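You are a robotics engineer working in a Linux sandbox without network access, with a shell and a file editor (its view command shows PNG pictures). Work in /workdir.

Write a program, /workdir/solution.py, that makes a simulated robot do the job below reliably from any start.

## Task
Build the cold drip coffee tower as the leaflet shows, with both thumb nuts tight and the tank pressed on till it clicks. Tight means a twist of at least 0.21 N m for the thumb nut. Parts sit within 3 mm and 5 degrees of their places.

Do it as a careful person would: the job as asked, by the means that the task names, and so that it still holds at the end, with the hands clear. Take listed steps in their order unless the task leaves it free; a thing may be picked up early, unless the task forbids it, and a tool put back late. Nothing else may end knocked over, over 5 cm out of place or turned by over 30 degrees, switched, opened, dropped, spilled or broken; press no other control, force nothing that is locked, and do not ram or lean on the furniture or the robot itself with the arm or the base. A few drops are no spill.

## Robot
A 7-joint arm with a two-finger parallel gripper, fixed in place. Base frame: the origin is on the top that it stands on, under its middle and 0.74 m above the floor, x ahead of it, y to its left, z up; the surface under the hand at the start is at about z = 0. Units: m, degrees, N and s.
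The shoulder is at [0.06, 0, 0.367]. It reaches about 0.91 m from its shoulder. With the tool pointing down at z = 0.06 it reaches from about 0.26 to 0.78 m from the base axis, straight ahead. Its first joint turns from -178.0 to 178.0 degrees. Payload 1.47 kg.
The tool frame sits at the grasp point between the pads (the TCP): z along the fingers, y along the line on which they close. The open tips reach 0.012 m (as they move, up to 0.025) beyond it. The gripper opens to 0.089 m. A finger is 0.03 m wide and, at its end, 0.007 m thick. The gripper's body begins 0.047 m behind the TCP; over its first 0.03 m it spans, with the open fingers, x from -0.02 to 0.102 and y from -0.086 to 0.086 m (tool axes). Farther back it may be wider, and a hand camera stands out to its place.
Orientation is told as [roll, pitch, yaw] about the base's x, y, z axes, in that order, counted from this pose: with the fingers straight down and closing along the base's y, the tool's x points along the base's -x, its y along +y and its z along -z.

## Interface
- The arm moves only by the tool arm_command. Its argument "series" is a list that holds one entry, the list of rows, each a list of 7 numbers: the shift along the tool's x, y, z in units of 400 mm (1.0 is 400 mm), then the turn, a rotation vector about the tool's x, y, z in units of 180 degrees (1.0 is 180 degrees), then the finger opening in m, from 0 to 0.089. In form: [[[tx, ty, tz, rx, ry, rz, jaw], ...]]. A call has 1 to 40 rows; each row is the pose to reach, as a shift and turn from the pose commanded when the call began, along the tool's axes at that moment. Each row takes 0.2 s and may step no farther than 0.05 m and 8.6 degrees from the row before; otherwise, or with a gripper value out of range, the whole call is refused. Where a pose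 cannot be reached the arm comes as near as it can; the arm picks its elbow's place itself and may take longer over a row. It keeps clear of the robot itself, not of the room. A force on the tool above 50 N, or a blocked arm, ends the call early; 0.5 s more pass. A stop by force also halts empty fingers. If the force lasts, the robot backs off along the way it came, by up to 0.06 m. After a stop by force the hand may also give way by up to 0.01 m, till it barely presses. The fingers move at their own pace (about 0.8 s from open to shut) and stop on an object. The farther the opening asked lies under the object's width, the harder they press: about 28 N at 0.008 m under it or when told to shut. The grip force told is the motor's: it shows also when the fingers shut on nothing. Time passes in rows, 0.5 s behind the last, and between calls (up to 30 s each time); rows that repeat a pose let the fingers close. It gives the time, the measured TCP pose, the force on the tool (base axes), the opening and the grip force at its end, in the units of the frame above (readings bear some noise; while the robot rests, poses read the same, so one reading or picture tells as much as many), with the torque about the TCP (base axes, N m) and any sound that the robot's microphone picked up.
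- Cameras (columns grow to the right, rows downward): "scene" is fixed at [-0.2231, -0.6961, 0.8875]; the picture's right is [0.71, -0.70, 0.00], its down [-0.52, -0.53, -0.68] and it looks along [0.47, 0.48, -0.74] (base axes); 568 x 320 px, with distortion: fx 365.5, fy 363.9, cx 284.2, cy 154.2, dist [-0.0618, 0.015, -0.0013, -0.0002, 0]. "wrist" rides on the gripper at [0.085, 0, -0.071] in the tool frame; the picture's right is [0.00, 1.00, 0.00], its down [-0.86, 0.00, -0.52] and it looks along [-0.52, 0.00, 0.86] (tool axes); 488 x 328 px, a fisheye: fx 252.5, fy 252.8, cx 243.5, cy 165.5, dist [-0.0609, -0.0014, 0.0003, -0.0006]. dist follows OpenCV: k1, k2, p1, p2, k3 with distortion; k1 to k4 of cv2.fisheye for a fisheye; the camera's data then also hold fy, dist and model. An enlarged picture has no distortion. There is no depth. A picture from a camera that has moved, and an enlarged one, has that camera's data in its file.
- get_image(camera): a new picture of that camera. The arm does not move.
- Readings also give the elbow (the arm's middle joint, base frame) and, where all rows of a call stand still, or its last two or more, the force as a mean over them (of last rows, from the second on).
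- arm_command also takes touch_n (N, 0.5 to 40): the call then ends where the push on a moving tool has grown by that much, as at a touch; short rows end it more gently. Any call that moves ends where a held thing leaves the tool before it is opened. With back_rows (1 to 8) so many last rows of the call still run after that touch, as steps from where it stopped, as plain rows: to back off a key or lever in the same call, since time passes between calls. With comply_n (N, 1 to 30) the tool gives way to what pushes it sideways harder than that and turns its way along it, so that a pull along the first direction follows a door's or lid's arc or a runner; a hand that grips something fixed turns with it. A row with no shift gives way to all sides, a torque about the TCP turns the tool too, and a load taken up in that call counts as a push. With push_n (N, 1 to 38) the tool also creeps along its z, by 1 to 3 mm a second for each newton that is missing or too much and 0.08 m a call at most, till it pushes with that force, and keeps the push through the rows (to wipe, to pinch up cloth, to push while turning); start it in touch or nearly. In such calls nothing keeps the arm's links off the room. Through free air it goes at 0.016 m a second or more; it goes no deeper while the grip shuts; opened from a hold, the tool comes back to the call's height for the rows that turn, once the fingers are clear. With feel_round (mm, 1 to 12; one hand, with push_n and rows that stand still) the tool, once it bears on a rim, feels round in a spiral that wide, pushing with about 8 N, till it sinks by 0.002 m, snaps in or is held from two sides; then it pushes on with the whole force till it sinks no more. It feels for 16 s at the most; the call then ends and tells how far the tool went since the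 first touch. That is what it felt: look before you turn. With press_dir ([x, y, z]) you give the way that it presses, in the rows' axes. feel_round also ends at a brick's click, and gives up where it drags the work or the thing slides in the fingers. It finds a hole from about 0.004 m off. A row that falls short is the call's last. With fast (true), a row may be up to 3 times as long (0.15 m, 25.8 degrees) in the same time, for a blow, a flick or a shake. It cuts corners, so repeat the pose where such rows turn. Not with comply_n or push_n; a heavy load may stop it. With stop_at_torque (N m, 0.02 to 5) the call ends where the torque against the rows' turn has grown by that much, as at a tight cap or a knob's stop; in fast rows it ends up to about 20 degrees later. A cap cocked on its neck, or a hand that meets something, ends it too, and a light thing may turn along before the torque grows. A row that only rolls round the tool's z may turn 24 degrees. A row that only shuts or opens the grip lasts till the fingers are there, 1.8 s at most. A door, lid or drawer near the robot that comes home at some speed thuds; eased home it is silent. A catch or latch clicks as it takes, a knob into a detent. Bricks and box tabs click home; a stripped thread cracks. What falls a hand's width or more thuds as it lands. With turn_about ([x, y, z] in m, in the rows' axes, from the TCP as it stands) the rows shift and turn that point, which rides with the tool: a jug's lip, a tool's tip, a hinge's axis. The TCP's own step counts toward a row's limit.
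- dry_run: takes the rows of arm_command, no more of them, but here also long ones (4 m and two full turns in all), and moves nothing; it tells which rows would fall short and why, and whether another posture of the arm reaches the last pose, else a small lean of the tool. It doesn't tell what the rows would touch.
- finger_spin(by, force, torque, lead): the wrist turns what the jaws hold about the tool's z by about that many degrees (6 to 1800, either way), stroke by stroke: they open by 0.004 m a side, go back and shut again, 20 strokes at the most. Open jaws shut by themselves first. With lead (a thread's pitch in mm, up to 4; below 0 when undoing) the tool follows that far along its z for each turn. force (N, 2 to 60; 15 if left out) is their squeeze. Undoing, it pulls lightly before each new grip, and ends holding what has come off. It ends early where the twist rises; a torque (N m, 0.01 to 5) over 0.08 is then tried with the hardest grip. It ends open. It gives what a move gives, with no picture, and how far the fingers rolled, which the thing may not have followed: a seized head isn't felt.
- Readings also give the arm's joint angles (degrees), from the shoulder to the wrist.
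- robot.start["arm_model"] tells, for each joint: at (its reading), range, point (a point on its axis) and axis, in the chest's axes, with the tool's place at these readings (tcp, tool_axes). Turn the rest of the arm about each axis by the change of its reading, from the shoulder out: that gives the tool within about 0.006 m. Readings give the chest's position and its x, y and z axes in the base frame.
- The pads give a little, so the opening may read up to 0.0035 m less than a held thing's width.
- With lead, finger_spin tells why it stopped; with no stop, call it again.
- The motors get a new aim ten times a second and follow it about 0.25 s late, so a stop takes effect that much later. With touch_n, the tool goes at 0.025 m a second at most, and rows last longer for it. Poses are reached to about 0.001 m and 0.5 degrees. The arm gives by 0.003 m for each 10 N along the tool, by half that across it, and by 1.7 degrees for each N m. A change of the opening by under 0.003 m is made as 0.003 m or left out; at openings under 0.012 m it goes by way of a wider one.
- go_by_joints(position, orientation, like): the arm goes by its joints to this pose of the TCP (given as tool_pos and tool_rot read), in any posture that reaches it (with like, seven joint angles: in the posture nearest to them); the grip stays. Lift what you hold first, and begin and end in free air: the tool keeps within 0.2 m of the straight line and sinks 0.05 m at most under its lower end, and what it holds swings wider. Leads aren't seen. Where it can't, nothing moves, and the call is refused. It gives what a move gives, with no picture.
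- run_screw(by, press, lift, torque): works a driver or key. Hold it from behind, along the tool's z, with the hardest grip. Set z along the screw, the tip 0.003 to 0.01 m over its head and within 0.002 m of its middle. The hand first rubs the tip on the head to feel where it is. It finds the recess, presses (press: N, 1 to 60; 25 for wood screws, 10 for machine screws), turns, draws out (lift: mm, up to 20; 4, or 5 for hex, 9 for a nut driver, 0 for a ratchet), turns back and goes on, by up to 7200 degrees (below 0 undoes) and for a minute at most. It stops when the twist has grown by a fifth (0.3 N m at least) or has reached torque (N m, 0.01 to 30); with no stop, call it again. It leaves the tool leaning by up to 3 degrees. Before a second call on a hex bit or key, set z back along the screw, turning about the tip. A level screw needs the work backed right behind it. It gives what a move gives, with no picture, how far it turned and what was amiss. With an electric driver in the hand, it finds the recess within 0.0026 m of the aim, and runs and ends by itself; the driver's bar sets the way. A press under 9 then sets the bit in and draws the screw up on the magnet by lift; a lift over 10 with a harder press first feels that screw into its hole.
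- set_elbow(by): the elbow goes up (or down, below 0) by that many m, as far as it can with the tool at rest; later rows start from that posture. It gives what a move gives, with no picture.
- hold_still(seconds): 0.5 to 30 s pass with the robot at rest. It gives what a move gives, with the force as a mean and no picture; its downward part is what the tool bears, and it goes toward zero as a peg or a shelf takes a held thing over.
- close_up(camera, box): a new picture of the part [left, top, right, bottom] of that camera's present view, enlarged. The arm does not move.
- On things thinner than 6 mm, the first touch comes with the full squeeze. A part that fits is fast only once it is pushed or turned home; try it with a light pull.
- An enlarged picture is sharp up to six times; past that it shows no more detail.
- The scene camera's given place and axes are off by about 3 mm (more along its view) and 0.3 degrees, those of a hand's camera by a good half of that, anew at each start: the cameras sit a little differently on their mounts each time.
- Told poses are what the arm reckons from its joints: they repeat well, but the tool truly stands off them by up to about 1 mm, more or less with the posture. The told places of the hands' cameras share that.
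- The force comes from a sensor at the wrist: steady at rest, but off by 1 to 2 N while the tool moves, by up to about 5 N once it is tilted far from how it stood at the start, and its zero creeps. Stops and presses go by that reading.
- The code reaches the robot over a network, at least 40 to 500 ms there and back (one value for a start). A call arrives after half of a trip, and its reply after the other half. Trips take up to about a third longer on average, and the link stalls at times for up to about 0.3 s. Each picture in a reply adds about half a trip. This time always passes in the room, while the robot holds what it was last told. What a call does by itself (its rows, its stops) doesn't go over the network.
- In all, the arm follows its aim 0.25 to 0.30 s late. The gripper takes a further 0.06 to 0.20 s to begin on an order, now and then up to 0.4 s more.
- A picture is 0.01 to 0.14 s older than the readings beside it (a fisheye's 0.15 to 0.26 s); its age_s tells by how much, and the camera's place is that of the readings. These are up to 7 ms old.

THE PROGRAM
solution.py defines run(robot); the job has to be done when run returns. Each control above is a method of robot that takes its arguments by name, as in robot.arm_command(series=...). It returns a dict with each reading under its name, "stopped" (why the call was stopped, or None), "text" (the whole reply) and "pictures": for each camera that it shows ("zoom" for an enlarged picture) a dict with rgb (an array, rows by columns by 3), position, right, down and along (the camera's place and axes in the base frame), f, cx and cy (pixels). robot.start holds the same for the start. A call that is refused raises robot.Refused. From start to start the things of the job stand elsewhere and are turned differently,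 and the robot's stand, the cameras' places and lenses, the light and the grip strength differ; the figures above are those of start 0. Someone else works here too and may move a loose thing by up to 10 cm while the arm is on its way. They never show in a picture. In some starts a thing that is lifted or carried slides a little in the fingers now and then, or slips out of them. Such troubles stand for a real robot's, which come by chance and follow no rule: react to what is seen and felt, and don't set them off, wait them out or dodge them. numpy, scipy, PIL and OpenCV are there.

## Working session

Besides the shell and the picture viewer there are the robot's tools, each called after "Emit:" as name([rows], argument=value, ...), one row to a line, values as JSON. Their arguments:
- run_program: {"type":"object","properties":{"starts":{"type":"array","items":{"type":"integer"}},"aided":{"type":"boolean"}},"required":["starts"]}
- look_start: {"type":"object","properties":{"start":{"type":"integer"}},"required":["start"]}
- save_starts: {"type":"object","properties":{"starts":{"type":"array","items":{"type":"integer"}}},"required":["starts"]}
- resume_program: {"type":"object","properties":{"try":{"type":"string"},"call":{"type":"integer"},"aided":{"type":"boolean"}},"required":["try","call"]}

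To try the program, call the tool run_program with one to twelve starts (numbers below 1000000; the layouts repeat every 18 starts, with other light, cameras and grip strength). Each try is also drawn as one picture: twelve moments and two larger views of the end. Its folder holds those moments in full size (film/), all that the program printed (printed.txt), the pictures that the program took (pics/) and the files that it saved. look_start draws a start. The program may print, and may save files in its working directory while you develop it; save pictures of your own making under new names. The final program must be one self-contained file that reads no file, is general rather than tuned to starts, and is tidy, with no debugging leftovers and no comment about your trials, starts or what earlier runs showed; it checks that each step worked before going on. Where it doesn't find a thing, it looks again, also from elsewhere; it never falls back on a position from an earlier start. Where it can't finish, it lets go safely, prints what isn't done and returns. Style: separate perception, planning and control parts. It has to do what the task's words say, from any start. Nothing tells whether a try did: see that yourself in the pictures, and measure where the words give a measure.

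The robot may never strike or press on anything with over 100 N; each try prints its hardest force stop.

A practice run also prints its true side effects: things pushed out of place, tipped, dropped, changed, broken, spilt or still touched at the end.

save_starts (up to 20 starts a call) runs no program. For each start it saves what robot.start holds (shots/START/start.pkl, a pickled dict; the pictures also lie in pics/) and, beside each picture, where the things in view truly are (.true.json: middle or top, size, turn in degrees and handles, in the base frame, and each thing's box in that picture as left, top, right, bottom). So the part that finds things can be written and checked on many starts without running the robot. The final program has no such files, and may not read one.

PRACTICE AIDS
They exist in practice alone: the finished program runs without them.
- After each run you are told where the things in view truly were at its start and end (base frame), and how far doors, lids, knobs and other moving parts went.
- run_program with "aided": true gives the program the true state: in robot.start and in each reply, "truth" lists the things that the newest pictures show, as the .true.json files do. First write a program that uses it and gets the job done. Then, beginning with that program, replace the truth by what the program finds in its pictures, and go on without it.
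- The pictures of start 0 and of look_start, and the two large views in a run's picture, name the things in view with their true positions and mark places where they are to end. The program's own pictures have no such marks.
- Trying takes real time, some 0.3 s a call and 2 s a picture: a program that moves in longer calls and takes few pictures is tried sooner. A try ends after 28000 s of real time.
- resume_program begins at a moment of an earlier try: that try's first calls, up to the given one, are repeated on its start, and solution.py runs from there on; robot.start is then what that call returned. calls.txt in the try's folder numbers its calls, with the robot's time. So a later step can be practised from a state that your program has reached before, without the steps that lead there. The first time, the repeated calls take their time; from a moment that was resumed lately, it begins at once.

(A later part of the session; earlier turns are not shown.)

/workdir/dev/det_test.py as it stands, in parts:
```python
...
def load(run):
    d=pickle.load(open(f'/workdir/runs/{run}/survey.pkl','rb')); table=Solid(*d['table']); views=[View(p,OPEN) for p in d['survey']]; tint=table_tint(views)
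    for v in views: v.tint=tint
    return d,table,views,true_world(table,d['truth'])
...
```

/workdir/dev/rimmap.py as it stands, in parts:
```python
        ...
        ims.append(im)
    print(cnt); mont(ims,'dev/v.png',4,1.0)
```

Emit:
run_program(starts=[192,193,194,195,196,197,198,199,200,201], aided=false)

```text
start 192: the program ran to its end; ended at 1773 s after 1055 calls; force stops 0; side effects: none; picture: runs/038_start192/film.png
truly, at the start (base frame, m): drip tower base middle [0.315, -0.185, 0.122], turned -92.0 degrees; long sleeve middle [0.42, 0.205, 0.063], turned -87.0 degrees; short sleeve middle [0.405, -0.08, 0.038], turned -121.0 degrees; rod collar middle [0.218, 0.258, 0.004], turned 24.0 degrees; long sleeve middle [0.424, 0.135, 0.063], turned -87.0 degrees; short sleeve middle [0.446, -0.254, 0.038], turned -28.0 degrees; rod collar middle [0.641, 0.069, 0.004], turned -85.0 degrees; wide hole shelf middle [0.171, 0.061, 0.025], turned -75.0 degrees; small hole shelf middle [0.256, 0.083, 0.025], turned -75.0 degrees; small carafe middle [0.395, -0.522, 0.037], turned -83.0 degrees; grounds cup middle [0.009, -0.279, 0.033], turned 122.0 degrees; stem filter middle [0.199, -0.333, 0.038], turned -171.0 degrees; drip valve middle [0.19, -0.605, 0.02], turned -171.0 degrees; tank lid middle [0.394, -0.632, 0.015], turned 108.0 degrees; thumb nut middle [0.396, 0.274, 0.008], turned -160.0 degrees; thumb nut middle [0.493, 0.194, 0.008], turned -127.0 degrees
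truly, at the end (base frame, m): drip tower base middle [0.314, -0.185, 0.122], turned -92.0 degrees; long sleeve middle [0.317, -0.114, 0.074], turned -161.0 degrees; short sleeve middle [0.316, -0.115, 0.174], turned -130.0 degrees; rod collar middle [0.312, -0.255, 0.226], turned -98.0 degrees; long sleeve middle [0.312, -0.255, 0.074], turned -133.0 degrees; short sleeve middle [0.312, -0.255, 0.174], turned -30.0 degrees; rod collar middle [0.317, -0.115, 0.226], turned 80.0 degrees; wide hole shelf middle [0.315, -0.185, 0.132], turned -92.0 degrees; small hole shelf middle [0.314, -0.185, 0.217], turned 88.0 degrees; small carafe middle [0.315, -0.185, 0.059], turned -85.0 degrees; grounds cup middle [0.315, -0.184, 0.142], turned 165.0 degrees; drip valve middle [0.315, -0.185, 0.222], turned -128.0 degrees; tank lid middle [0.316, -0.186, 0.321], turned -120.0 degrees; thumb nut middle [0.312, -0.255, 0.237], turned 106.0 degrees; thumb nut middle [0.316, -0.115, 0.237], turned 154.0 degrees; water tank middle [0.315, -0.185, 0.273], turned -152.0 degrees
The tower is built.

start 193: the program ran to its end; ended at 1958 s after 1169 calls; force stops 0; side effects: none; picture: runs/038_start193/film.png
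truly, at the start (base frame, m): drip tower base middle [0.26, -0.065, 0.122], turned -101.0 degrees; long sleeve middle [0.433, 0.317, 0.063], turned -90.0 degrees; short sleeve middle [0.129, 0.3, 0.038], turned -69.0 degrees; rod collar middle [0.189, 0.304, 0.004], turned -157.0 degrees; long sleeve middle [0.433, 0.247, 0.063], turned -90.0 degrees; short sleeve middle [0.414, 0.382, 0.038], turned 12.0 degrees; rod collar middle [0.551, 0.175, 0.004], turned 65.0 degrees; wide hole shelf middle [0.164, 0.168, 0.025], turned -86.0 degrees; small hole shelf middle [0.252, 0.175, 0.025], turned -86.0 degrees; small carafe middle [0.381, -0.12, 0.037], turned 85.0 degrees; grounds cup middle [0.216, -0.331, 0.033], turned 170.0 degrees; stem filter middle [0.447, -0.367, 0.038], turned -66.0 degrees; drip valve middle [0.062, -0.357, 0.02], turned 34.0 degrees; tank lid middle [0.394, -0.275, 0.015], turned -46.0 degrees; thumb nut middle [0.375, -0.038, 0.008], turned 148.0 degrees; thumb nut middle [0.442, 0.007, 0.008], turned -119.0 degrees
truly, at the end (base frame, m): drip tower base middle [0.26, -0.065, 0.122], turned -102.0 degrees; long sleeve middle [0.274, 0.003, 0.074], turned -166.0 degrees; short sleeve middle [0.274, 0.003, 0.174], turned -126.0 degrees; rod collar middle [0.275, 0.003, 0.226], turned 146.0 degrees; long sleeve middle [0.246, -0.134, 0.074], turned -123.0 degrees; short sleeve middle [0.246, -0.134, 0.174], turned -33.0 degrees; rod collar middle [0.246, -0.134, 0.226], turned 11.0 degrees; wide hole shelf middle [0.26, -0.066, 0.132], turned -102.0 degrees; small hole shelf middle [0.26, -0.065, 0.217], turned 78.0 degrees; small carafe middle [0.259, -0.066, 0.059], turned 29.0 degrees; grounds cup middle [0.259, -0.066, 0.142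], turned -158.0 degrees; stem filter middle [0.258, -0.066, 0.151], turned -55.0 degrees; drip valve middle [0.259, -0.065, 0.222], turned 81.0 degrees; tank lid middle [0.26, -0.065, 0.321], turned -13.0 degrees; thumb nut middle [0.274, 0.003, 0.237], turned -13.0 degrees; thumb nut middle [0.246, -0.134, 0.237], turned 167.0 degrees
Trying again: the wide-hole shelf is not held so that it can be put in its place.
Trying again: the wide-hole shelf is not where it was.
Trying again: the arm finds no way.
Trying again: the arm was stopped: stopped in row 1: the held thing left the tool; the commanded pose is now the measured one.
The tower is built.

start 194: the program ran to its end; ended at 3742 s after 2144 calls; force stops 1, the hardest at 66 N; side effects: none; picture: runs/038_start194/film.png
truly, at the start (base frame, m): drip tower base middle [0.215, -0.161, 0.122], turned -130.0 degrees; long sleeve middle [0.604, 0.014, 0.063], turned -141.0 degrees; short sleeve middle [0.686, -0.098, 0.038], turned -159.0 degrees; rod collar middle [0.626, 0.177, 0.004], turned 111.0 degrees; long sleeve middle [0.549, -0.03, 0.063], turned -141.0 degrees; short sleeve middle [0.598, -0.16, 0.038], turned -47.0 degrees; rod collar middle [0.438, 0.199, 0.004], turned -110.0 degrees; wide hole shelf middle [0.304, 0.115, 0.025], turned -164.0 degrees; small hole shelf middle [0.327, 0.03, 0.025], turned -164.0 degrees; small carafe middle [0.111, -0.457, 0.037], turned -139.0 degrees; grounds cup middle [-0.151, -0.27, 0.033], turned 120.0 degrees; stem filter middle [-0.061, -0.362, 0.038], turned -34.0 degrees; drip valve middle [0.207, -0.318, 0.02], turned -100.0 degrees; tank lid middle [-0.07, -0.551, 0.015], turned 50.0 degrees; thumb nut middle [0.346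, -0.232, 0.008], turned -140.0 degrees; thumb nut middle [0.368, -0.165, 0.008], turned -144.0 degrees
truly, at the end (base frame, m): drip tower base middle [0.213, -0.16, 0.122], turned -130.0 degrees; long sleeve middle [0.258, -0.106, 0.074], turned -108.0 degrees; short sleeve middle [0.258, -0.106, 0.174], turned 159.0 degrees; rod collar middle [0.258, -0.107, 0.226], turned -155.0 degrees; long sleeve middle [0.168, -0.214, 0.074], turned -107.0 degrees; short sleeve middle [0.167, -0.214, 0.174], turned -70.0 degrees; rod collar middle [0.167, -0.214, 0.226], turned 130.0 degrees; wide hole shelf middle [0.213, -0.16, 0.132], turned 50.0 degrees; small hole shelf middle [0.213, -0.16, 0.217], turned 50.0 degrees; small carafe middle [0.213, -0.16, 0.059], turned -29.0 degrees; grounds cup middle [0.214, -0.161, 0.142], turned -114.0 degrees; drip valve middle [0.213, -0.161, 0.222], turned -105.0 degrees; tank lid middle [0.213, -0.162, 0.321], turned 115.0 degrees; thumb nut middle [0.168, -0.213, 0.237], turned -150.0 degrees; thumb nut middle [0.258, -0.106, 0.237], turned -110.0 degrees; water tank middle [0.213, -0.161, 0.273], turned -25.0 degrees
Trying again: the long sleeve is not on its seat.
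Trying again: the long sleeve does not go onto its seat.
Trying again: the arm was stopped: the held thing left the tool; the commanded pose is now the measured one.
Trying again: the stem filter stands aside from where it was expected.
Trying again: the fingers did not close on the stem filter.
Trying again: the arm was stopped: the held thing left the tool; the commanded pose is now the measured one.
Trying again: the arm was stopped: the arm was blocked (hand on something outside); the commanded pose is now the measured one.
Trying again: the arm was stopped: the force on the tool passed its limit at 66 N (the readings are from after the stop); the commanded pose is now the measured one.
Trying again: the arm was stopped: the arm was blocked (hand on something outside); the commanded pose is now the measured one.
Trying again: the arm was stopped: the arm was blocked; the commanded pose is now the measured one.
Trying again: the arm was stopped: the arm was blocked (hand on something outside); the commanded pose is now the measured one.
Trying again: the stem filter slipped out of the fingers.
Trying again: the small-hole shelf is not on its seat.
The tower is built.

start 195: the program ran to its end; ended at 1992 s after 1078 calls; force stops 0; side effects: none; picture: runs/038_start195/film.png
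truly, at the start (base frame, m): drip tower base middle [0.278, -0.089, 0.122], turned -99.0 degrees; long sleeve middle [0.433, 0.317, 0.063], turned -90.0 degrees; short sleeve middle [0.444, 0.066, 0.038], turned 96.0 degrees; rod collar middle [0.233, 0.377, 0.004], turned -32.0 degrees; long sleeve middle [0.433, 0.247, 0.063], turned -90.0 degrees; short sleeve middle [0.214, 0.328, 0.038], turned -22.0 degrees; rod collar middle [0.424, -0.104, 0.004], turned -129.0 degrees; wide hole shelf middle [0.18, 0.141, 0.025], turned -84.0 degrees; small hole shelf middle [0.268, 0.151, 0.025], turned -84.0 degrees; small carafe middle [0.428, -0.426, 0.037], turned -74.0 degrees; grounds cup middle [0.133, -0.486, 0.033], turned -93.0 degrees; stem filter middle [0.139, -0.271, 0.038], turned 56.0 degrees; drip valve middle [0.309, -0.384, 0.02], turned -104.0 degrees; tank lid middle [0.224, -0.425, 0.015], turned -140.0 degrees; thumb nut middle [0.356, 0.064, 0.008], turned -165.0 degrees; thumb nut middle [0.365, 0.253, 0.018], turned 170.0 degrees
truly, at the end (base frame, m): drip tower base middle [0.275, -0.089, 0.122], turned -99.0 degrees; long sleeve middle [0.286, -0.02, 0.074], turned -114.0 degrees; short sleeve middle [0.264, -0.158, 0.174], turned 57.0 degrees; rod collar middle [0.286, -0.02, 0.226], turned -72.0 degrees; long sleeve middle [0.264, -0.158, 0.074], turned -90.0 degrees; short sleeve middle [0.286, -0.02, 0.174], turned -104.0 degrees; rod collar middle [0.264, -0.159, 0.226], turned -108.0 degrees; wide hole shelf middle [0.275, -0.089, 0.132], turned -99.0 degrees; small hole shelf middle [0.275, -0.089, 0.217], turned 81.0 degrees; small carafe middle [0.275, -0.089, 0.059], turned -97.0 degrees; grounds cup middle [0.275, -0.088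, 0.142], turned -69.0 degrees; stem filter middle [0.274, -0.087, 0.151], turned 92.0 degrees; drip valve middle [0.276, -0.089, 0.222], turned -84.0 degrees; tank lid middle [0.276, -0.089, 0.321], turned -89.0 degrees; thumb nut middle [0.286, -0.02, 0.237], turned -71.0 degrees; thumb nut middle [0.265, -0.159, 0.237], turned 103.0 degrees
The tower is built.

start 196: the program ran to its end; ended at 2309 s after 1178 calls; force stops 0; side effects: none; picture: runs/038_start196/film.png
truly, at the start (base frame, m): drip tower base middle [0.343, 0.17, 0.122], turned 5.0 degrees; long sleeve middle [0.427, 0.589, 0.063], turned -92.0 degrees; short sleeve middle [0.286, 0.386, 0.01], turned 84.0 degrees; rod collar middle [0.492, 0.647, 0.004], turned 143.0 degrees; long sleeve middle [0.425, 0.519, 0.063], turned -92.0 degrees; short sleeve middle [0.467, 0.463, 0.038], turned -120.0 degrees; rod collar middle [0.199, 0.498, 0.004], turned 155.0 degrees; wide hole shelf middle [0.077, 0.364, 0.025], turned -113.0 degrees; small hole shelf middle [0.158, 0.33, 0.025], turned -113.0 degrees; small carafe middle [0.187, 0.103, 0.037], turned 22.0 degrees; grounds cup middle [0.389, 0.046, 0.033], turned -160.0 degrees; stem filter middle [0.2, -0.237, 0.038], turned -117.0 degrees; drip valve middle [0.416, 0.315, 0.02], turned 102.0 degrees; tank lid middle [0.419, -0.195, 0.015], turned 61.0 degrees; thumb nut middle [0.332, 0.596, 0.013], turned -71.0 degrees; thumb nut middle [0.518, 0.482, 0.008], turned 96.0 degrees
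truly, at the end (base frame, m): drip tower base middle [0.343, 0.17, 0.122], turned 5.0 degrees; long sleeve middle [0.413, 0.176, 0.074], turned 18.0 degrees; short sleeve middle [0.413, 0.177, 0.174], turned 103.0 degrees; rod collar middle [0.414, 0.177, 0.226], turned -61.0 degrees; long sleeve middle [0.273, 0.164, 0.074], turned 33.0 degrees; short sleeve middle [0.274, 0.164, 0.174], turned -91.0 degrees; rod collar middle [0.275, 0.164, 0.226], turned 145.0 degrees; wide hole shelf middle [0.343, 0.17, 0.132], turned 5.0 degrees; small hole shelf middle [0.344, 0.17, 0.217], turned -175.0 degrees; small carafe middle [0.344, 0.171, 0.059], turned 57.0 degrees; grounds cup middle [0.343, 0.17, 0.142], turned -136.0 degrees; stem filter middle [0.344, 0.169, 0.151], turned -22.0 degrees; drip valve middle [0.345, 0.17, 0.222], turned 93.0 degrees; tank lid middle [0.346, 0.17, 0.321], turned 130.0 degrees; thumb nut middle [0.413, 0.177, 0.237], turned -25.0 degrees; thumb nut middle [0.274, 0.164, 0.237], turned 95.0 degrees
Trying again: the wide-hole shelf has slid in the fingers.
Trying again: the stem filter has slid in the fingers.
The tower is built.

start 197: the program ran to its end; ended at 2328 s after 1157 calls; force stops 0; side effects: none; picture: runs/038_start197/film.png
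truly, at the start (base frame, m): drip tower base middle [0.175, -0.183, 0.122], turned -104.0 degrees; long sleeve middle [0.566, -0.047, 0.063], turned -135.0 degrees; short sleeve middle [0.347, -0.072, 0.038], turned -161.0 degrees; rod collar middle [0.425, 0.157, 0.004], turned -32.0 degrees; long sleeve middle [0.516, -0.096, 0.063], turned -135.0 degrees; short sleeve middle [0.481, -0.214, 0.038], turned -12.0 degrees; rod collar middle [0.65, -0.147, 0.004], turned -156.0 degrees; wide hole shelf middle [0.28, 0.089, 0.025], turned -142.0 degrees; small hole shelf middle [0.334, 0.02, 0.025], turned -142.0 degrees; small carafe middle [0.246, -0.351, 0.037], turned -57.0 degrees; grounds cup middle [-0.083, -0.382, 0.033], turned -170.0 degrees; stem filter middle [0.03, -0.605, 0.038], turned -123.0 degrees; drip valve middle [0.057, -0.357, 0.02], turned -157.0 degrees; tank lid middle [0.033, -0.496, 0.015], turned 39.0 degrees; thumb nut middle [0.377, -0.156, 0.018], turned 116.0 degrees; thumb nut middle [0.306, -0.297, 0.008], turned 177.0 degrees
truly, at the end (base frame, m): drip tower base middle [0.18, -0.181, 0.122], turned -101.0 degrees; long sleeve middle [0.194, -0.112, 0.074], turned 169.0 degrees; short sleeve middle [0.193, -0.112, 0.174], turned -158.0 degrees; rod collar middle [0.194, -0.112, 0.226], turned -128.0 degrees; long sleeve middle [0.168, -0.25, 0.074], turned -138.0 degrees; short sleeve middle [0.168, -0.25, 0.174], turned -20.0 degrees; rod collar middle [0.168, -0.25, 0.226], turned 133.0 degrees; wide hole shelf middle [0.181, -0.181, 0.132], turned 79.0 degrees; small hole shelf middle [0.181, -0.182, 0.217], turned -101.0 degrees; small carafe middle [0.181, -0.181, 0.059], turned -127.0 degrees; grounds cup middle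 [0.181, -0.181, 0.142], turned -76.0 degrees; stem filter middle [0.181, -0.181, 0.151], turned -103.0 degrees; drip valve middle [0.181, -0.182, 0.222], turned -123.0 degrees; tank lid middle [0.181, -0.183, 0.321], turned 72.0 degrees; thumb nut middle [0.193, -0.113, 0.237], turned 81.0 degrees; thumb nut middle [0.167, -0.25, 0.237], turned 152.0 degrees
Trying again: the arm was stopped: stopped in row 1: the held thing left the tool; the commanded pose is now the measured one.
Trying again: the small-hole shelf has slid in the fingers.
Trying again: the tank is not where it was.
The tower is built.

start 198: the program ran to its end; ended at 2154 s after 1131 calls; force stops 0; side effects: none; picture: runs/038_start198/film.png
truly, at the start (base frame, m): drip tower base middle [0.288, -0.136, 0.122], turned 6.0 degrees; long sleeve middle [0.433, 0.217, 0.063], turned -90.0 degrees; short sleeve middle [0.226, 0.234, 0.038], turned 131.0 degrees; rod collar middle [0.31, 0.28, 0.004], turned 12.0 degrees; long sleeve middle [0.433, 0.147, 0.063], turned -90.0 degrees; short sleeve middle [0.326, 0.072, 0.038], turned -84.0 degrees; rod collar middle [0.39, 0.209, 0.014], turned 26.0 degrees; wide hole shelf middle [0.174, 0.05, 0.025], turned -96.0 degrees; small hole shelf middle [0.261, 0.041, 0.025], turned -96.0 degrees; small carafe middle [0.261, -0.36, 0.037], turned 158.0 degrees; grounds cup middle [0.306, -0.65, 0.033], turned -175.0 degrees; stem filter middle [0.263, -0.515, 0.038], turned 104.0 degrees; drip valve middle [0.155, -0.29, 0.02], turned -180.0 degrees; tank lid middle [0.106, -0.38, 0.015], turned 102.0 degrees; thumb nut middle [0.523, 0.137, 0.008], turned -123.0 degrees; thumb nut middle [0.344, -0.026, 0.009], turned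 -122.0 degrees
truly, at the end (base frame, m): drip tower base middle [0.288, -0.133, 0.122], turned 7.0 degrees; long sleeve middle [0.358, -0.125, 0.074], turned -165.0 degrees; short sleeve middle [0.357, -0.125, 0.174], turned 29.0 degrees; long sleeve middle [0.218, -0.143, 0.074], turned -136.0 degrees; short sleeve middle [0.218, -0.142, 0.174], turned -154.0 degrees; wide hole shelf middle [0.287, -0.134, 0.132], turned -173.0 degrees; small hole shelf middle [0.288, -0.133, 0.217], turned -173.0 degrees; small carafe middle [0.288, -0.133, 0.059], turned -166.0 degrees; grounds cup middle [0.286, -0.133, 0.142], turned -121.0 degrees; drip valve middle [0.287, -0.133, 0.222], turned -135.0 degrees; tank lid middle [0.288, -0.134, 0.321], turned 169.0 degrees; thumb nut middle [0.218, -0.142, 0.237], turned -168.0 degrees; thumb nut middle [0.357, -0.125, 0.237], turned -136.0 degrees; water tank middle [0.287, -0.133, 0.273], turned -68.0 degrees; shelf rest middle [0.218, 0.046, 0.01], turned -96.0 degrees; leaflet middle [0.548, -0.301, 0.133], turned -87.0 degrees
Trying again: the carafe is not where it was.
The tower is built.

start 199: the program ran to its end; ended at 1856 s after 1112 calls; force stops 0; side effects: none; picture: runs/038_start199/film.png
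truly, at the start (base frame, m): drip tower base middle [0.268, -0.253, 0.122], turned -88.0 degrees; long sleeve middle [0.418, 0.098, 0.063], turned -90.0 degrees; short sleeve middle [0.497, 0.067, 0.038], turned -150.0 degrees; rod collar middle [0.384, 0.19, 0.004], turned 113.0 degrees; long sleeve middle [0.417, 0.028, 0.063], turned -90.0 degrees; short sleeve middle [0.403, -0.016, 0.048], turned -65.0 degrees; rod collar middle [0.546, -0.075, 0.004], turned -88.0 degrees; wide hole shelf middle [0.183, 0.011, 0.025], turned -97.0 degrees; small hole shelf middle [0.27, 0.0, 0.025], turned -97.0 degrees; small carafe middle [0.033, -0.344, 0.037], turned 152.0 degrees; grounds cup middle [0.405, -0.412, 0.033], turned 94.0 degrees; stem filter middle [0.216, -0.513, 0.038], turned 172.0 degrees; drip valve middle [0.217, -0.619, 0.02], turned 151.0 degrees; tank lid middle [0.278, -0.716, 0.015], turned -158.0 degrees; thumb nut middle [0.418, -0.319, 0.008], turned -134.0 degrees; thumb nut middle [0.37, 0.102, 0.018], turned 132.0 degrees
truly, at the end (base frame, m): drip tower base middle [0.27, -0.251, 0.122], turned -87.0 degrees; long sleeve middle [0.266, -0.181, 0.074], turned -123.0 degrees; short sleeve middle [0.266, -0.181, 0.174], turned -168.0 degrees; long sleeve middle [0.274, -0.321, 0.074], turned -139.0 degrees; short sleeve middle [0.274, -0.321, 0.174], turned -138.0 degrees; wide hole shelf middle [0.271, -0.251, 0.132], turned 93.0 degrees; small hole shelf middle [0.27, -0.251, 0.217], turned 93.0 degrees; small carafe middle [0.271, -0.25, 0.059], turned -175.0 degrees; grounds cup middle [0.271, -0.25, 0.142], turned 82.0 degrees; drip valve middle [0.271, -0.251, 0.222], turned -180.0 degrees; tank lid middle [0.272, -0.251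, 0.321], turned 69.0 degrees; thumb nut middle [0.274, -0.321, 0.237], turned -130.0 degrees; thumb nut middle [0.266, -0.181, 0.237], turned 43.0 degrees; water tank middle [0.271, -0.251, 0.273], turned -117.0 degrees; leaflet middle [0.58, -0.327, 0.133], turned -90.0 degrees
Trying again: the short sleeve is not on its seat.
Trying again: the drip valve is not where it was.
The tower is built.

start 200: the program ran to its end; ended at 2130 s after 1108 calls; force stops 0; side effects: none; picture: runs/038_start200/film.png
truly, at the start (base frame, m): drip tower base middle [0.276, -0.115, 0.122], turned -128.0 degrees; long sleeve middle [0.672, 0.059, 0.063], turned -135.0 degrees; short sleeve middle [0.601, 0.059, 0.048], turned 78.0 degrees; rod collar middle [0.559, 0.125, 0.004], turned -97.0 degrees; long sleeve middle [0.622, 0.01, 0.063], turned -135.0 degrees; short sleeve middle [0.589, -0.123, 0.01], turned -136.0 degrees; rod collar middle [0.496, 0.268, 0.004], turned -65.0 degrees; wide hole shelf middle [0.332, 0.139, 0.025], turned -115.0 degrees; small hole shelf middle [0.412, 0.102, 0.025], turned -115.0 degrees; small carafe middle [0.15, -0.502, 0.037], turned 49.0 degrees; grounds cup middle [0.395, -0.182, 0.033], turned 84.0 degrees; stem filter middle [-0.104, -0.351, 0.038], turned 149.0 degrees; drip valve middle [0.059, -0.269, 0.02], turned 91.0 degrees; tank lid middle [0.083, -0.36, 0.015], turned 75.0 degrees; thumb nut middle [0.718, -0.085, 0.008], turned -27.0 degrees; thumb nut middle [0.654, 0.167, 0.008], turned 171.0 degrees
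truly, at the end (base frame, m): drip tower base middle [0.276, -0.115, 0.122], turned -128.0 degrees; long sleeve middle [0.319, -0.06, 0.074], turned -104.0 degrees; short sleeve middle [0.233, -0.17, 0.174], turned 44.0 degrees; rod collar middle [0.233, -0.171, 0.226], turned -149.0 degrees; long sleeve middle [0.233, -0.171, 0.074], turned -106.0 degrees; short sleeve middle [0.319, -0.06, 0.174], turned 154.0 degrees; rod collar middle [0.319, -0.06, 0.226], turned -133.0 degrees; wide hole shelf middle [0.275, -0.115, 0.132], turned -128.0 degrees; small hole shelf middle [0.275, -0.116, 0.217], turned -128.0 degrees; small carafe middle [0.275, -0.116, 0.059], turned 147.0 degrees; grounds cup middle [0.275, -0.116, 0.142], turned 121.0 degrees; drip valve middle [0.275, -0.116, 0.222], turned 174.0 degrees; tank lid middle [0.275, -0.116, 0.321], turned 147.0 degrees; thumb nut middle [0.233, -0.171, 0.237], turned -65.0 degrees; thumb nut middle [0.319, -0.06, 0.237], turned 132.0 degrees; water tank middle [0.275, -0.116, 0.273], turned -8.0 degrees
Trying again: the fingers did not close on the short sleeve.
Trying again: the arm was stopped: stopped in row 2: the held thing left the tool; the commanded pose is now the measured one.
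The tower is built.

start 201: the program ran to its end; ended at 1818 s after 1117 calls; force stops 0; side effects: none; picture: runs/038_start201/film.png
truly, at the start (base frame, m): drip tower base middle [0.298, -0.111, 0.122], turned -84.0 degrees; long sleeve middle [0.433, 0.317, 0.063], turned -90.0 degrees; short sleeve middle [0.455, 0.062, 0.038], turned -85.0 degrees; rod collar middle [0.514, 0.179, 0.004], turned 65.0 degrees; long sleeve middle [0.433, 0.247, 0.063], turned -90.0 degrees; short sleeve middle [0.266, 0.344, 0.038], turned 34.0 degrees; rod collar middle [0.31, 0.211, 0.004], turned 65.0 degrees; wide hole shelf middle [0.158, 0.182, 0.025], turned -92.0 degrees; small hole shelf middle [0.246, 0.178, 0.025], turned -92.0 degrees; small carafe middle [0.176, -0.195, 0.037], turned 19.0 degrees; drip valve middle [0.42, -0.108, 0.02], turned -25.0 degrees; tank lid middle [0.381, -0.375, 0.015], turned 138.0 degrees; thumb nut middle [0.404, 0.023, 0.008], turned -85.0 degrees; thumb nut middle [0.131, 0.309, 0.008], turned -8.0 degrees; water tank middle [0.288, -0.321, 0.028], turned 83.0 degrees; leaflet middle [0.584, -0.108, 0.133], turned -90.0 degrees
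truly, at the end (base frame, m): drip tower base middle [0.298, -0.11, 0.122], turned -85.0 degrees; long sleeve middle [0.292, -0.041, 0.074], turned -121.0 degrees; short sleeve middle [0.305, -0.18, 0.174], turned -153.0 degrees; rod collar middle [0.305, -0.18, 0.226], turned 11.0 degrees; long sleeve middle [0.305, -0.18, 0.074], turned -77.0 degrees; short sleeve middle [0.292, -0.041, 0.174], turned -62.0 degrees; rod collar middle [0.292, -0.041, 0.226], turned 11.0 degrees; wide hole shelf middle [0.298, -0.11, 0.132], turned -85.0 degrees; small hole shelf middle [0.298, -0.111, 0.217], turned 96.0 degrees; small carafe middle [0.299, -0.111, 0.059], turned 24.0 degrees; grounds cup middle [0.3, -0.11, 0.142], turned 38.0 degrees; drip valve middle [0.299, -0.11, 0.222], turned -35.0 degrees; tank lid middle [0.3, -0.111, 0.321], turned 159.0 degrees; thumb nut middle [0.304, -0.18, 0.237], turned -156.0 degrees; thumb nut middle [0.291, -0.041, 0.237], turned -142.0 degrees; water tank middle [0.299, -0.11, 0.273], turned -9.0 degrees
Trying again: the arm was stopped: stopped in row 1: the held thing left the tool; the commanded pose is now the measured one.
Trying again: the arm was stopped: stopped in row 1: the held thing left the tool; the commanded pose is now the measured one.
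The tower is built.
```

```bash
cd /workdir; cmp solution.py dev/final_038.py && echo same; ls runs/038_start194 runs/038_start194/film; python3 -c "
import cv2;print(cv2.imread('runs/038_start194/film.png').shape)"; head -5 runs/038_start194/calls.txt | cut -c1-250
```

```text
same
runs/038_start194:
calls.txt
film
film.png
pics
printed.txt
solution.py

runs/038_start194/film:
00_0s.png
01_91s.png
02_170s.png
03_333s.png
04_645s.png
05_1000s.png
06_1236s.png
07_1709s.png
08_2338s.png
09_3030s.png
10_3361s.png
11_3742s.png
(1000, 1280, 3)
1 1.1 s arm_command
2 4.0 s go_by_joints
3 6.6 s go_by_joints
4 7.7 s hold_still
5 7.8 s get_image
```

View /workdir/runs/038_start194/film.png

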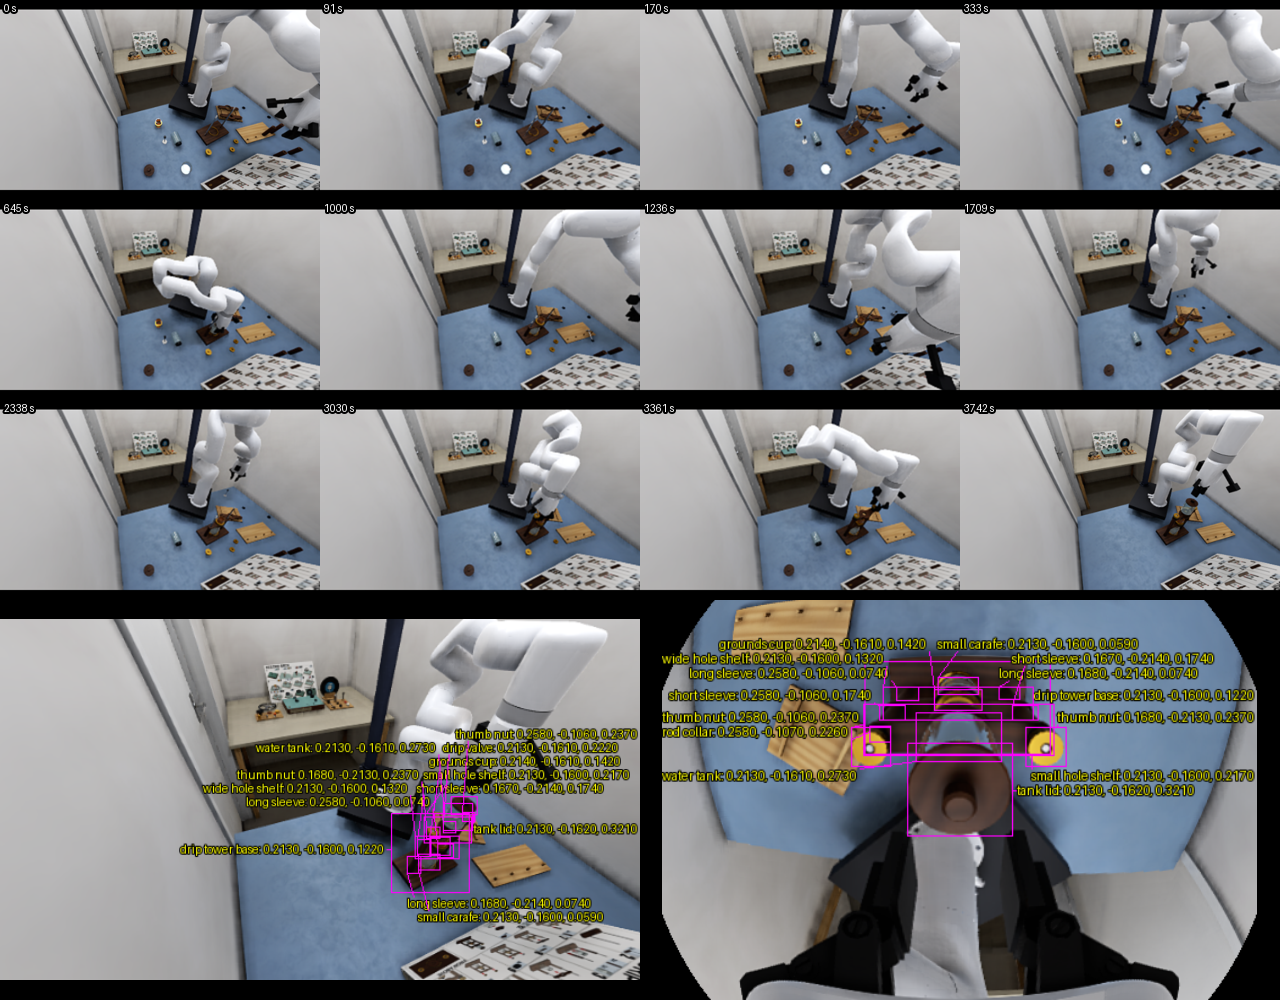

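```bash
cd /workdir; export OMP_NUM_THREADS=1; ls runs/038_start194/pics | head -8; ls runs/038_start194/pics | wc -l; awk '{print $4}' runs/038_start194/calls.txt | sort | uniq -c; grep -v -E "^[0-9]+ [0-9.]+ s [a-z_]+$" runs/038_start194/calls.txt | head -20; f=$(ls runs/038_start194/pics/*.json 2>/dev/null | sed -n 50p); echo $f; [ -n "$f" ] && cat $f; for s in $(seq 192 201); do echo $s $(grep -c finger_spin runs/038_start$s/calls.txt) $(ls runs/038_start$s/pics | wc -l); done; cat src/70_arm.py
```

```text
000_scene.json
000_scene.png
000_wrist.json
000_wrist.png
006_wrist.json
006_wrist.png
010_wrist.json
010_wrist.png
1122
    646 arm_command
    379 close_up
     32 finger_spin
    180 get_image
    413 go_by_joints
    493 hold_still
runs/038_start194/pics/1057_zoom.json
{"position": [0.3742, 0.3637, 0.1776], "right": [0.7549, -0.656, 0.0002], "down": [-0.5615, -0.646, 0.5171], "along": [-0.339, -0.3905, -0.8559], "f": 866.5, "cx": 244.3, "cy": 239.7, "age_s": 0.204}192 33 610
193 32 650
194 32 1122
195 32 626
196 32 678
197 32 652
198 33 648
199 34 644
200 32 634
201 33 644


# ======================================================================================
# Control: the arm
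# ======================================================================================

class NoWay(Trouble):
    """The robot refuses to go to a posture."""


class Arm:
    """Moves the tool in the base frame and keeps the newest readings."""
    STRIDE = 65

    def __init__(self, robot, planner):
        self.robot, self.planner = robot, planner
        self.jaw, self.clicks, self.trail = OPEN, 0, []
        self._read(robot.start)

    def _read(self, reply):
        """Takes in a reply, and tells why its call was stopped, if it was."""
        self.text, self.stopped, self.resting = reply["text"], reply["stopped"], False
        self.at = self.aim = pose(reply["tool_pos"], tool_axes(*reply["tool_rot"][::-1]))
        self.joints, self.opening = np.array(reply["joint angles"]), reply["opening"]
        self.force, self.moment = np.array(reply.get("mean force", reply["contact_force"])), np.array(reply["moment"])
        self.clicks += any(line.startswith("heard") and ("snap" in line or "click" in line)
                           for line in self.text.splitlines())
        return self.stopped

    def _aimed_at(self, aim):
        """Takes aim as the pose last commanded, unless the reply speaks against that."""
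        off, askew = gap(aim, self.at)
        if off < 0.0022 and askew < 1.5 and "measured one" not in self.text:
            self.aim = aim

    def _row(self, target):
        step = inverse(self.aim) @ target
        spin = Rotation.from_matrix(step[:3, :3]).as_rotvec(degrees=True)
        return [float(v) for v in (*step[:3, 3] / 0.4, *spin / 180, self.jaw)]

    def line(self, target, step=0.04, **how):
        """Goes straight to target in rows of that length, and tells why it stopped short, if it did."""
        start, (length, angle) = self.aim, gap(self.aim, target)
        count = int(np.clip(np.ceil(max(length / step, angle / 7)), 1, 40))
        rows = [self._row(between(start, target, (k + 1) / count)) for k in range(count)]
        if self._read(self.robot.arm_command(series=[rows], **how)):
            way = target[:3, 3] - start[:3, 3]
            target = between(start, target, np.clip((self.at - start)[:3, 3] @ way / (way @ way + 1e-9), 0, 1))
        self._aimed_at(target)
        return self.stopped

    def go(self, target, **how):
        """Goes straight to target, where nothing should be in the way."""
        if self.line(target, **how) or self.aim is not target and self.line(target, **how):
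            raise Trouble(f"the arm was stopped: {self.stopped}")
        if np.any(np.greater(gap(self.at, target), (0.008, 5))):
            raise Trouble("the arm fell short of a pose")

    def rise(self, level):
        """Goes straight up to level, as far as it can."""
        target = shifted(self.aim, Z * (level - self.aim[2, 3]))
        if level > self.aim[2, 3] and not self.line(target) and self.aim is not target:
            self.line(target)

    def _by_joints(self, joints):
        """Goes to a posture near by, and tells whether the robot found a way there."""
        target = self.planner.kinematics.forward(joints)
        angles = Rotation.from_matrix(target[:3, :3] @ TOOL_DOWN).as_euler("xyz", degrees=True)
        try:
            reply = self.robot.go_by_joints(position=target[:3, 3].tolist(), orientation=angles.tolist(), like=joints.tolist())
        except self.robot.Refused:
            return False
        if self._read(reply):
            raise Trouble(f"the arm was stopped: {self.stopped}")
        self._aimed_at(target)
        return True

    def _swing(self, goal, stride):
        """Moves the joints evenly to goal, by stride degrees at a time. A refused stride is tried in short ones."""
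        start = self.joints
        count = int(np.ceil(np.abs((goal - start) * (1, 1.2, 1, 1, 0.7, 0.7, 0.3)).max() / stride))
        for stop in np.linspace(start, goal, count + 1)[1:]:
            if self._by_joints(stop):
                continue
            if stride < self.STRIDE:
                self.planner.refused.append(stop)
                raise NoWay("the arm finds no way")
            self._swing(stop, self.STRIDE / 3)

    def travel(self, goal, points):
        """Goes by joints to the posture goal; points are the hand and its load, in the tool's frame.

        Where the robot refuses a way, others are tried. A short last stretch may be gone straight."""
        for _ in range(4):
            with suppress(NoWay):
                for stop in self.planner.route(self.joints, goal, points, self.trail):
                    self.trail = [self.joints] + self.trail[:3]
                    self._swing(stop, self.STRIDE)
                return
            if self.planner.joint_margin(goal) < 0:
                break
        target = self.planner.kinematics.forward(goal)
        if np.any(np.greater(gap(self.aim, target), (0.15, 25))):
            raise NoWay("the arm finds no way")
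        self.go(target)

    def rest(self):
        """Lets the arm come to rest."""
        if not self.resting:
            aim = self.aim
            self._read(self.robot.hold_still(seconds=0.5))
            self.aim, self.resting = aim, True

    def set_jaw(self, opening):
        opening = float(np.clip(opening, 0, OPEN))
        if opening != self.jaw:
            self.jaw = opening
            self.line(self.aim)

    def push_down(self, force):
        """Pushes straight down with that force for a while."""
        down = (self.aim[:3, :3].T @ -Z).tolist()
        self._read(self.robot.arm_command(series=[[self._row(self.aim)] * 10], push_n=force, press_dir=down))

    def spin(self, degrees, torque, lead):
        """Turns what lies between the jaws like a nut, and tells whether the twist rose to the torque."""
        self._read(self.robot.finger_spin(by=degrees, force=15, torque=torque, lead=lead))
        return "rose to the torque" in self.text
```

```bash
cd /workdir; export OMP_NUM_THREADS=1; cat > /tmp/v2.py <<'E'
import glob,json,cv2,numpy as np,os
B={192:(.315,-.185),193:(.26,-.065),194:(.214,-.16),195:(.276,-.089),196:(.343,.17),197:(.179,-.181),198:(.288,-.134),199:(.27,-.251),200:(.276,-.115),201:(.298,-.11)}
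rows=[[],[]]
for s,(x,y) in B.items():
    calls=[l.split() for l in open(f'runs/038_start{s}/calls.txt')]
    spin=min(int(c[0]) for c in calls if c[3]=='finger_spin')
    Z=[]
    for f in glob.glob(f'runs/038_start{s}/pics/*_zoom.json'):
        n=int(os.path.basename(f).split('_')[0]); d=json.load(open(f)); im=cv2.imread(f[:-4]+'png'); h,w=im.shape[:2]
        def px(p):
            v=np.array(p)-d['position']; z=v@d['along']; return np.array([d['cx']+d['f']*(v@d['right'])/z,d['cy']+d['f']*(v@d['down'])/z]),d['f']/z
        Z.append((n,im,px((x,y,.152)),px((x,y,.275)),np.array([w/2,h/2]),np.linalg.norm(np.array(d['position'][:2])-(x,y))))
    Z.sort(key=lambda z:z[0])
    for k,(key,lo,hi,tol) in enumerate(((2,0,spin,0.012),(3,spin,9999,0.014))):
        c=[z for z in Z if lo<z[0]<hi and z[5]<0.16 and np.linalg.norm(z[key][0]-z[4])/z[key][1]<tol and z[key][1]>(2200 if k==0 else 1500) and z[key][1]<6000]
        if k==1 and len(c)>1: c=[z for z in c if z[0]<Z[-1][0]-25] or c
        z=c[-1]; im=cv2.resize((255*(z[1]/255.)**0.75).astype('u1'),(320,240)); cv2.putText(im,f'{s} #{z[0]}',(3,16),0,0.55,(0,0,255),2); rows[k].append(im)
cv2.imwrite('dev/v.png',np.vstack([np.hstack(r[a:a+5]) for r in rows for a in (0,5)]))
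E
python3 /tmp/v2.py
```

```text
(no output)
```

View /workdir/dev/v.png

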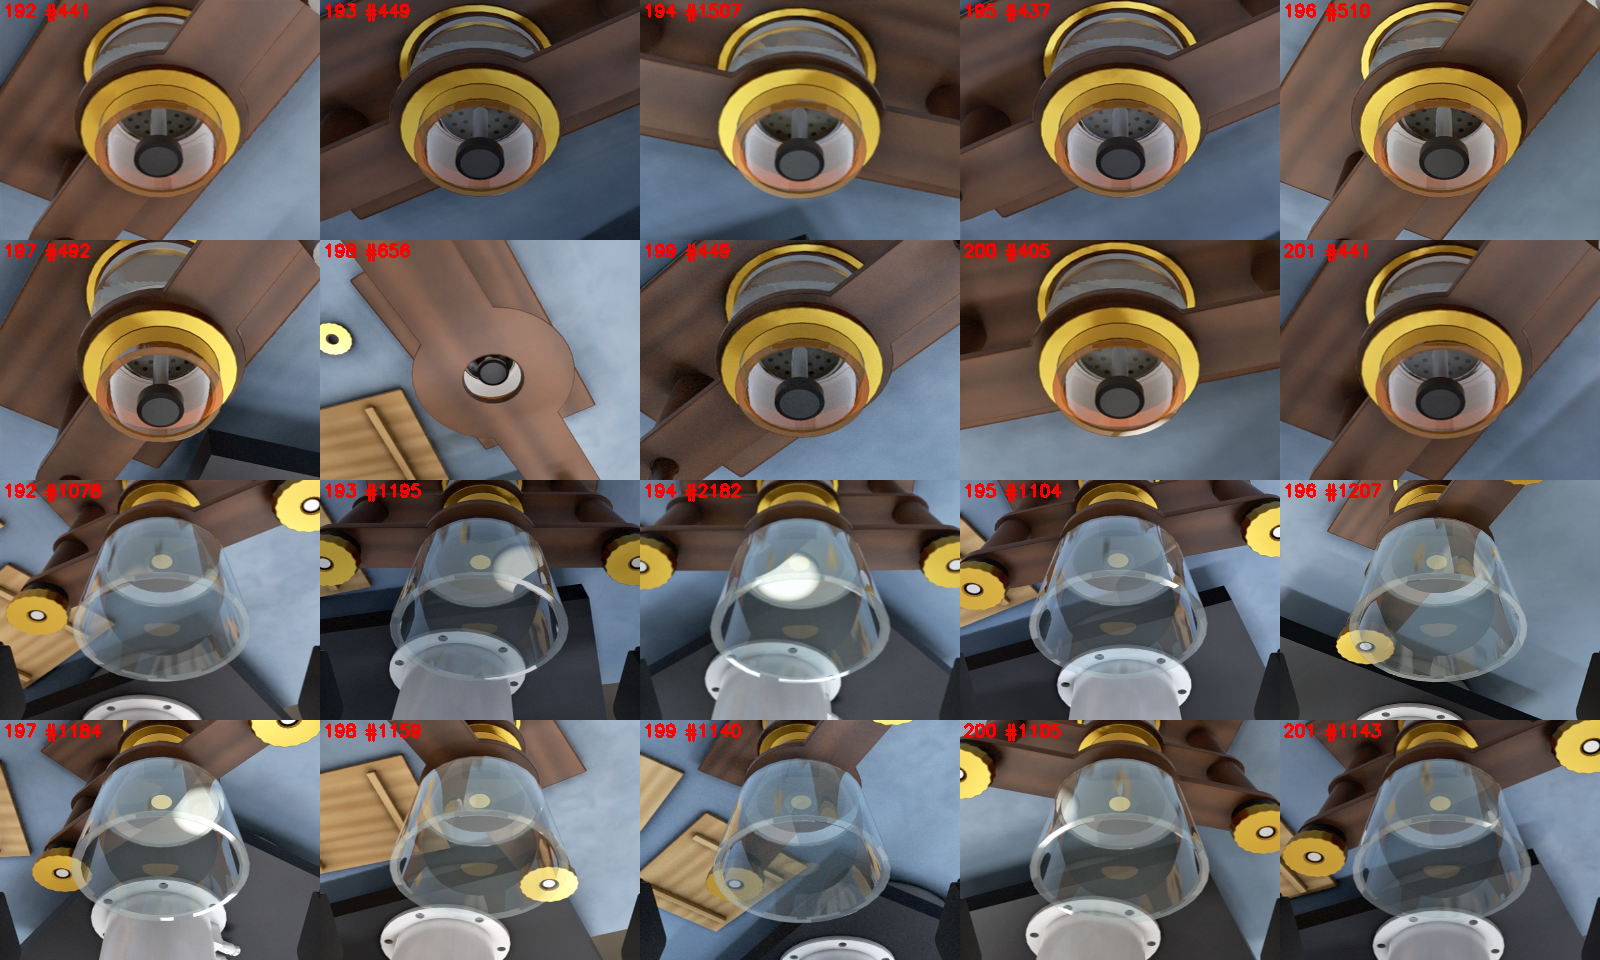

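```bash
cd /workdir; export OMP_NUM_THREADS=1; cat > /tmp/v3.py <<'E'
import glob,json,cv2,numpy as np,os
s=194; calls={int(l.split()[0]):l.split() for l in open(f'runs/038_start{s}/calls.txt')}
P=[]
for f in glob.glob(f'runs/038_start{s}/pics/*_zoom.json'):
    n=int(os.path.basename(f).split('_')[0]); d=json.load(open(f))
    if 520<n<1510: 
        im=cv2.imread(f[:-4]+'png'); h,w=im.shape[:2]
        ray=np.array(d['along'])+np.array(d['right'])*(w/2-d['cx'])/d['f']+np.array(d['down'])*(h/2-d['cy'])/d['f']
        P.append((n,np.array(d['position']),ray,im))
P.sort(key=lambda p:p[0])
low=[p for p in P if p[1][2]<0.21]
print(len(P),len(low))
for n,pos,ray,im in low: print(n,pos.round(2),(pos-ray*(pos[2]-0.015)/ray[2]).round(3)[:2])
sel=low[::max(1,len(low)//24)][:24]; ims=[]
for n,pos,ray,im in sel:
    im=cv2.resize((255*(im/255.)**0.75).astype('u1'),(266,200)); cv2.putText(im,f'#{n}',(3,16),0,0.55,(0,0,255),2); ims.append(im)
ims+=[ims[0]*0]*(-len(ims)%6)
cv2.imwrite('dev/v.png',np.vstack([np.hstack(ims[a:a+6]) for a in range(0,len(ims),6)]))
E
python3 /tmp/v3.py
```

```text
94 25
561 [-0.21 -0.33  0.15] [-0.135 -0.255]
565 [-0.21 -0.33  0.14] [-0.129 -0.249]
607 [-0.08 -0.45  0.18] [-0.057 -0.348]
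611 [-0.08 -0.44  0.16] [-0.056 -0.344]
681 [ 0.64 -0.16  0.17] [ 0.587 -0.026]
684 [ 0.63 -0.17  0.17] [ 0.589 -0.033]
688 [ 0.62 -0.17  0.09] [ 0.584 -0.015]
720 [0.57 0.02 0.12] [ 0.586 -0.009]
724 [0.57 0.02 0.1 ] [ 0.586 -0.008]
897 [0.49 0.13 0.12] [0.511 0.155]
901 [0.49 0.13 0.1 ] [0.51  0.155]
909 [0.36 0.27 0.2 ] [0.296 0.32 ]
1019 [0.29 0.33 0.16] [0.321 0.298]
1024 [0.3  0.32 0.14] [0.321 0.297]
1045 [0.45 0.27 0.18] [-0.532  0.475]
1057 [0.37 0.36 0.18] [0.309 0.289]
1061 [0.37 0.36 0.16] [0.306 0.285]
1234 [0.29 0.28 0.12] [0.253 0.266]
1238 [0.29 0.28 0.1 ] [0.254 0.267]
1246 [0.32 0.27 0.2 ] [0.253 0.321]
1436 [0.25 0.32 0.16] [0.282 0.3  ]
1441 [0.26 0.32 0.14] [0.283 0.299]
1450 [0.26 0.43 0.17] [ 0.439 -0.746]
1477 [0.32 0.37 0.18] [0.272 0.287]
1481 [0.32 0.37 0.16] [0.27  0.282]
```

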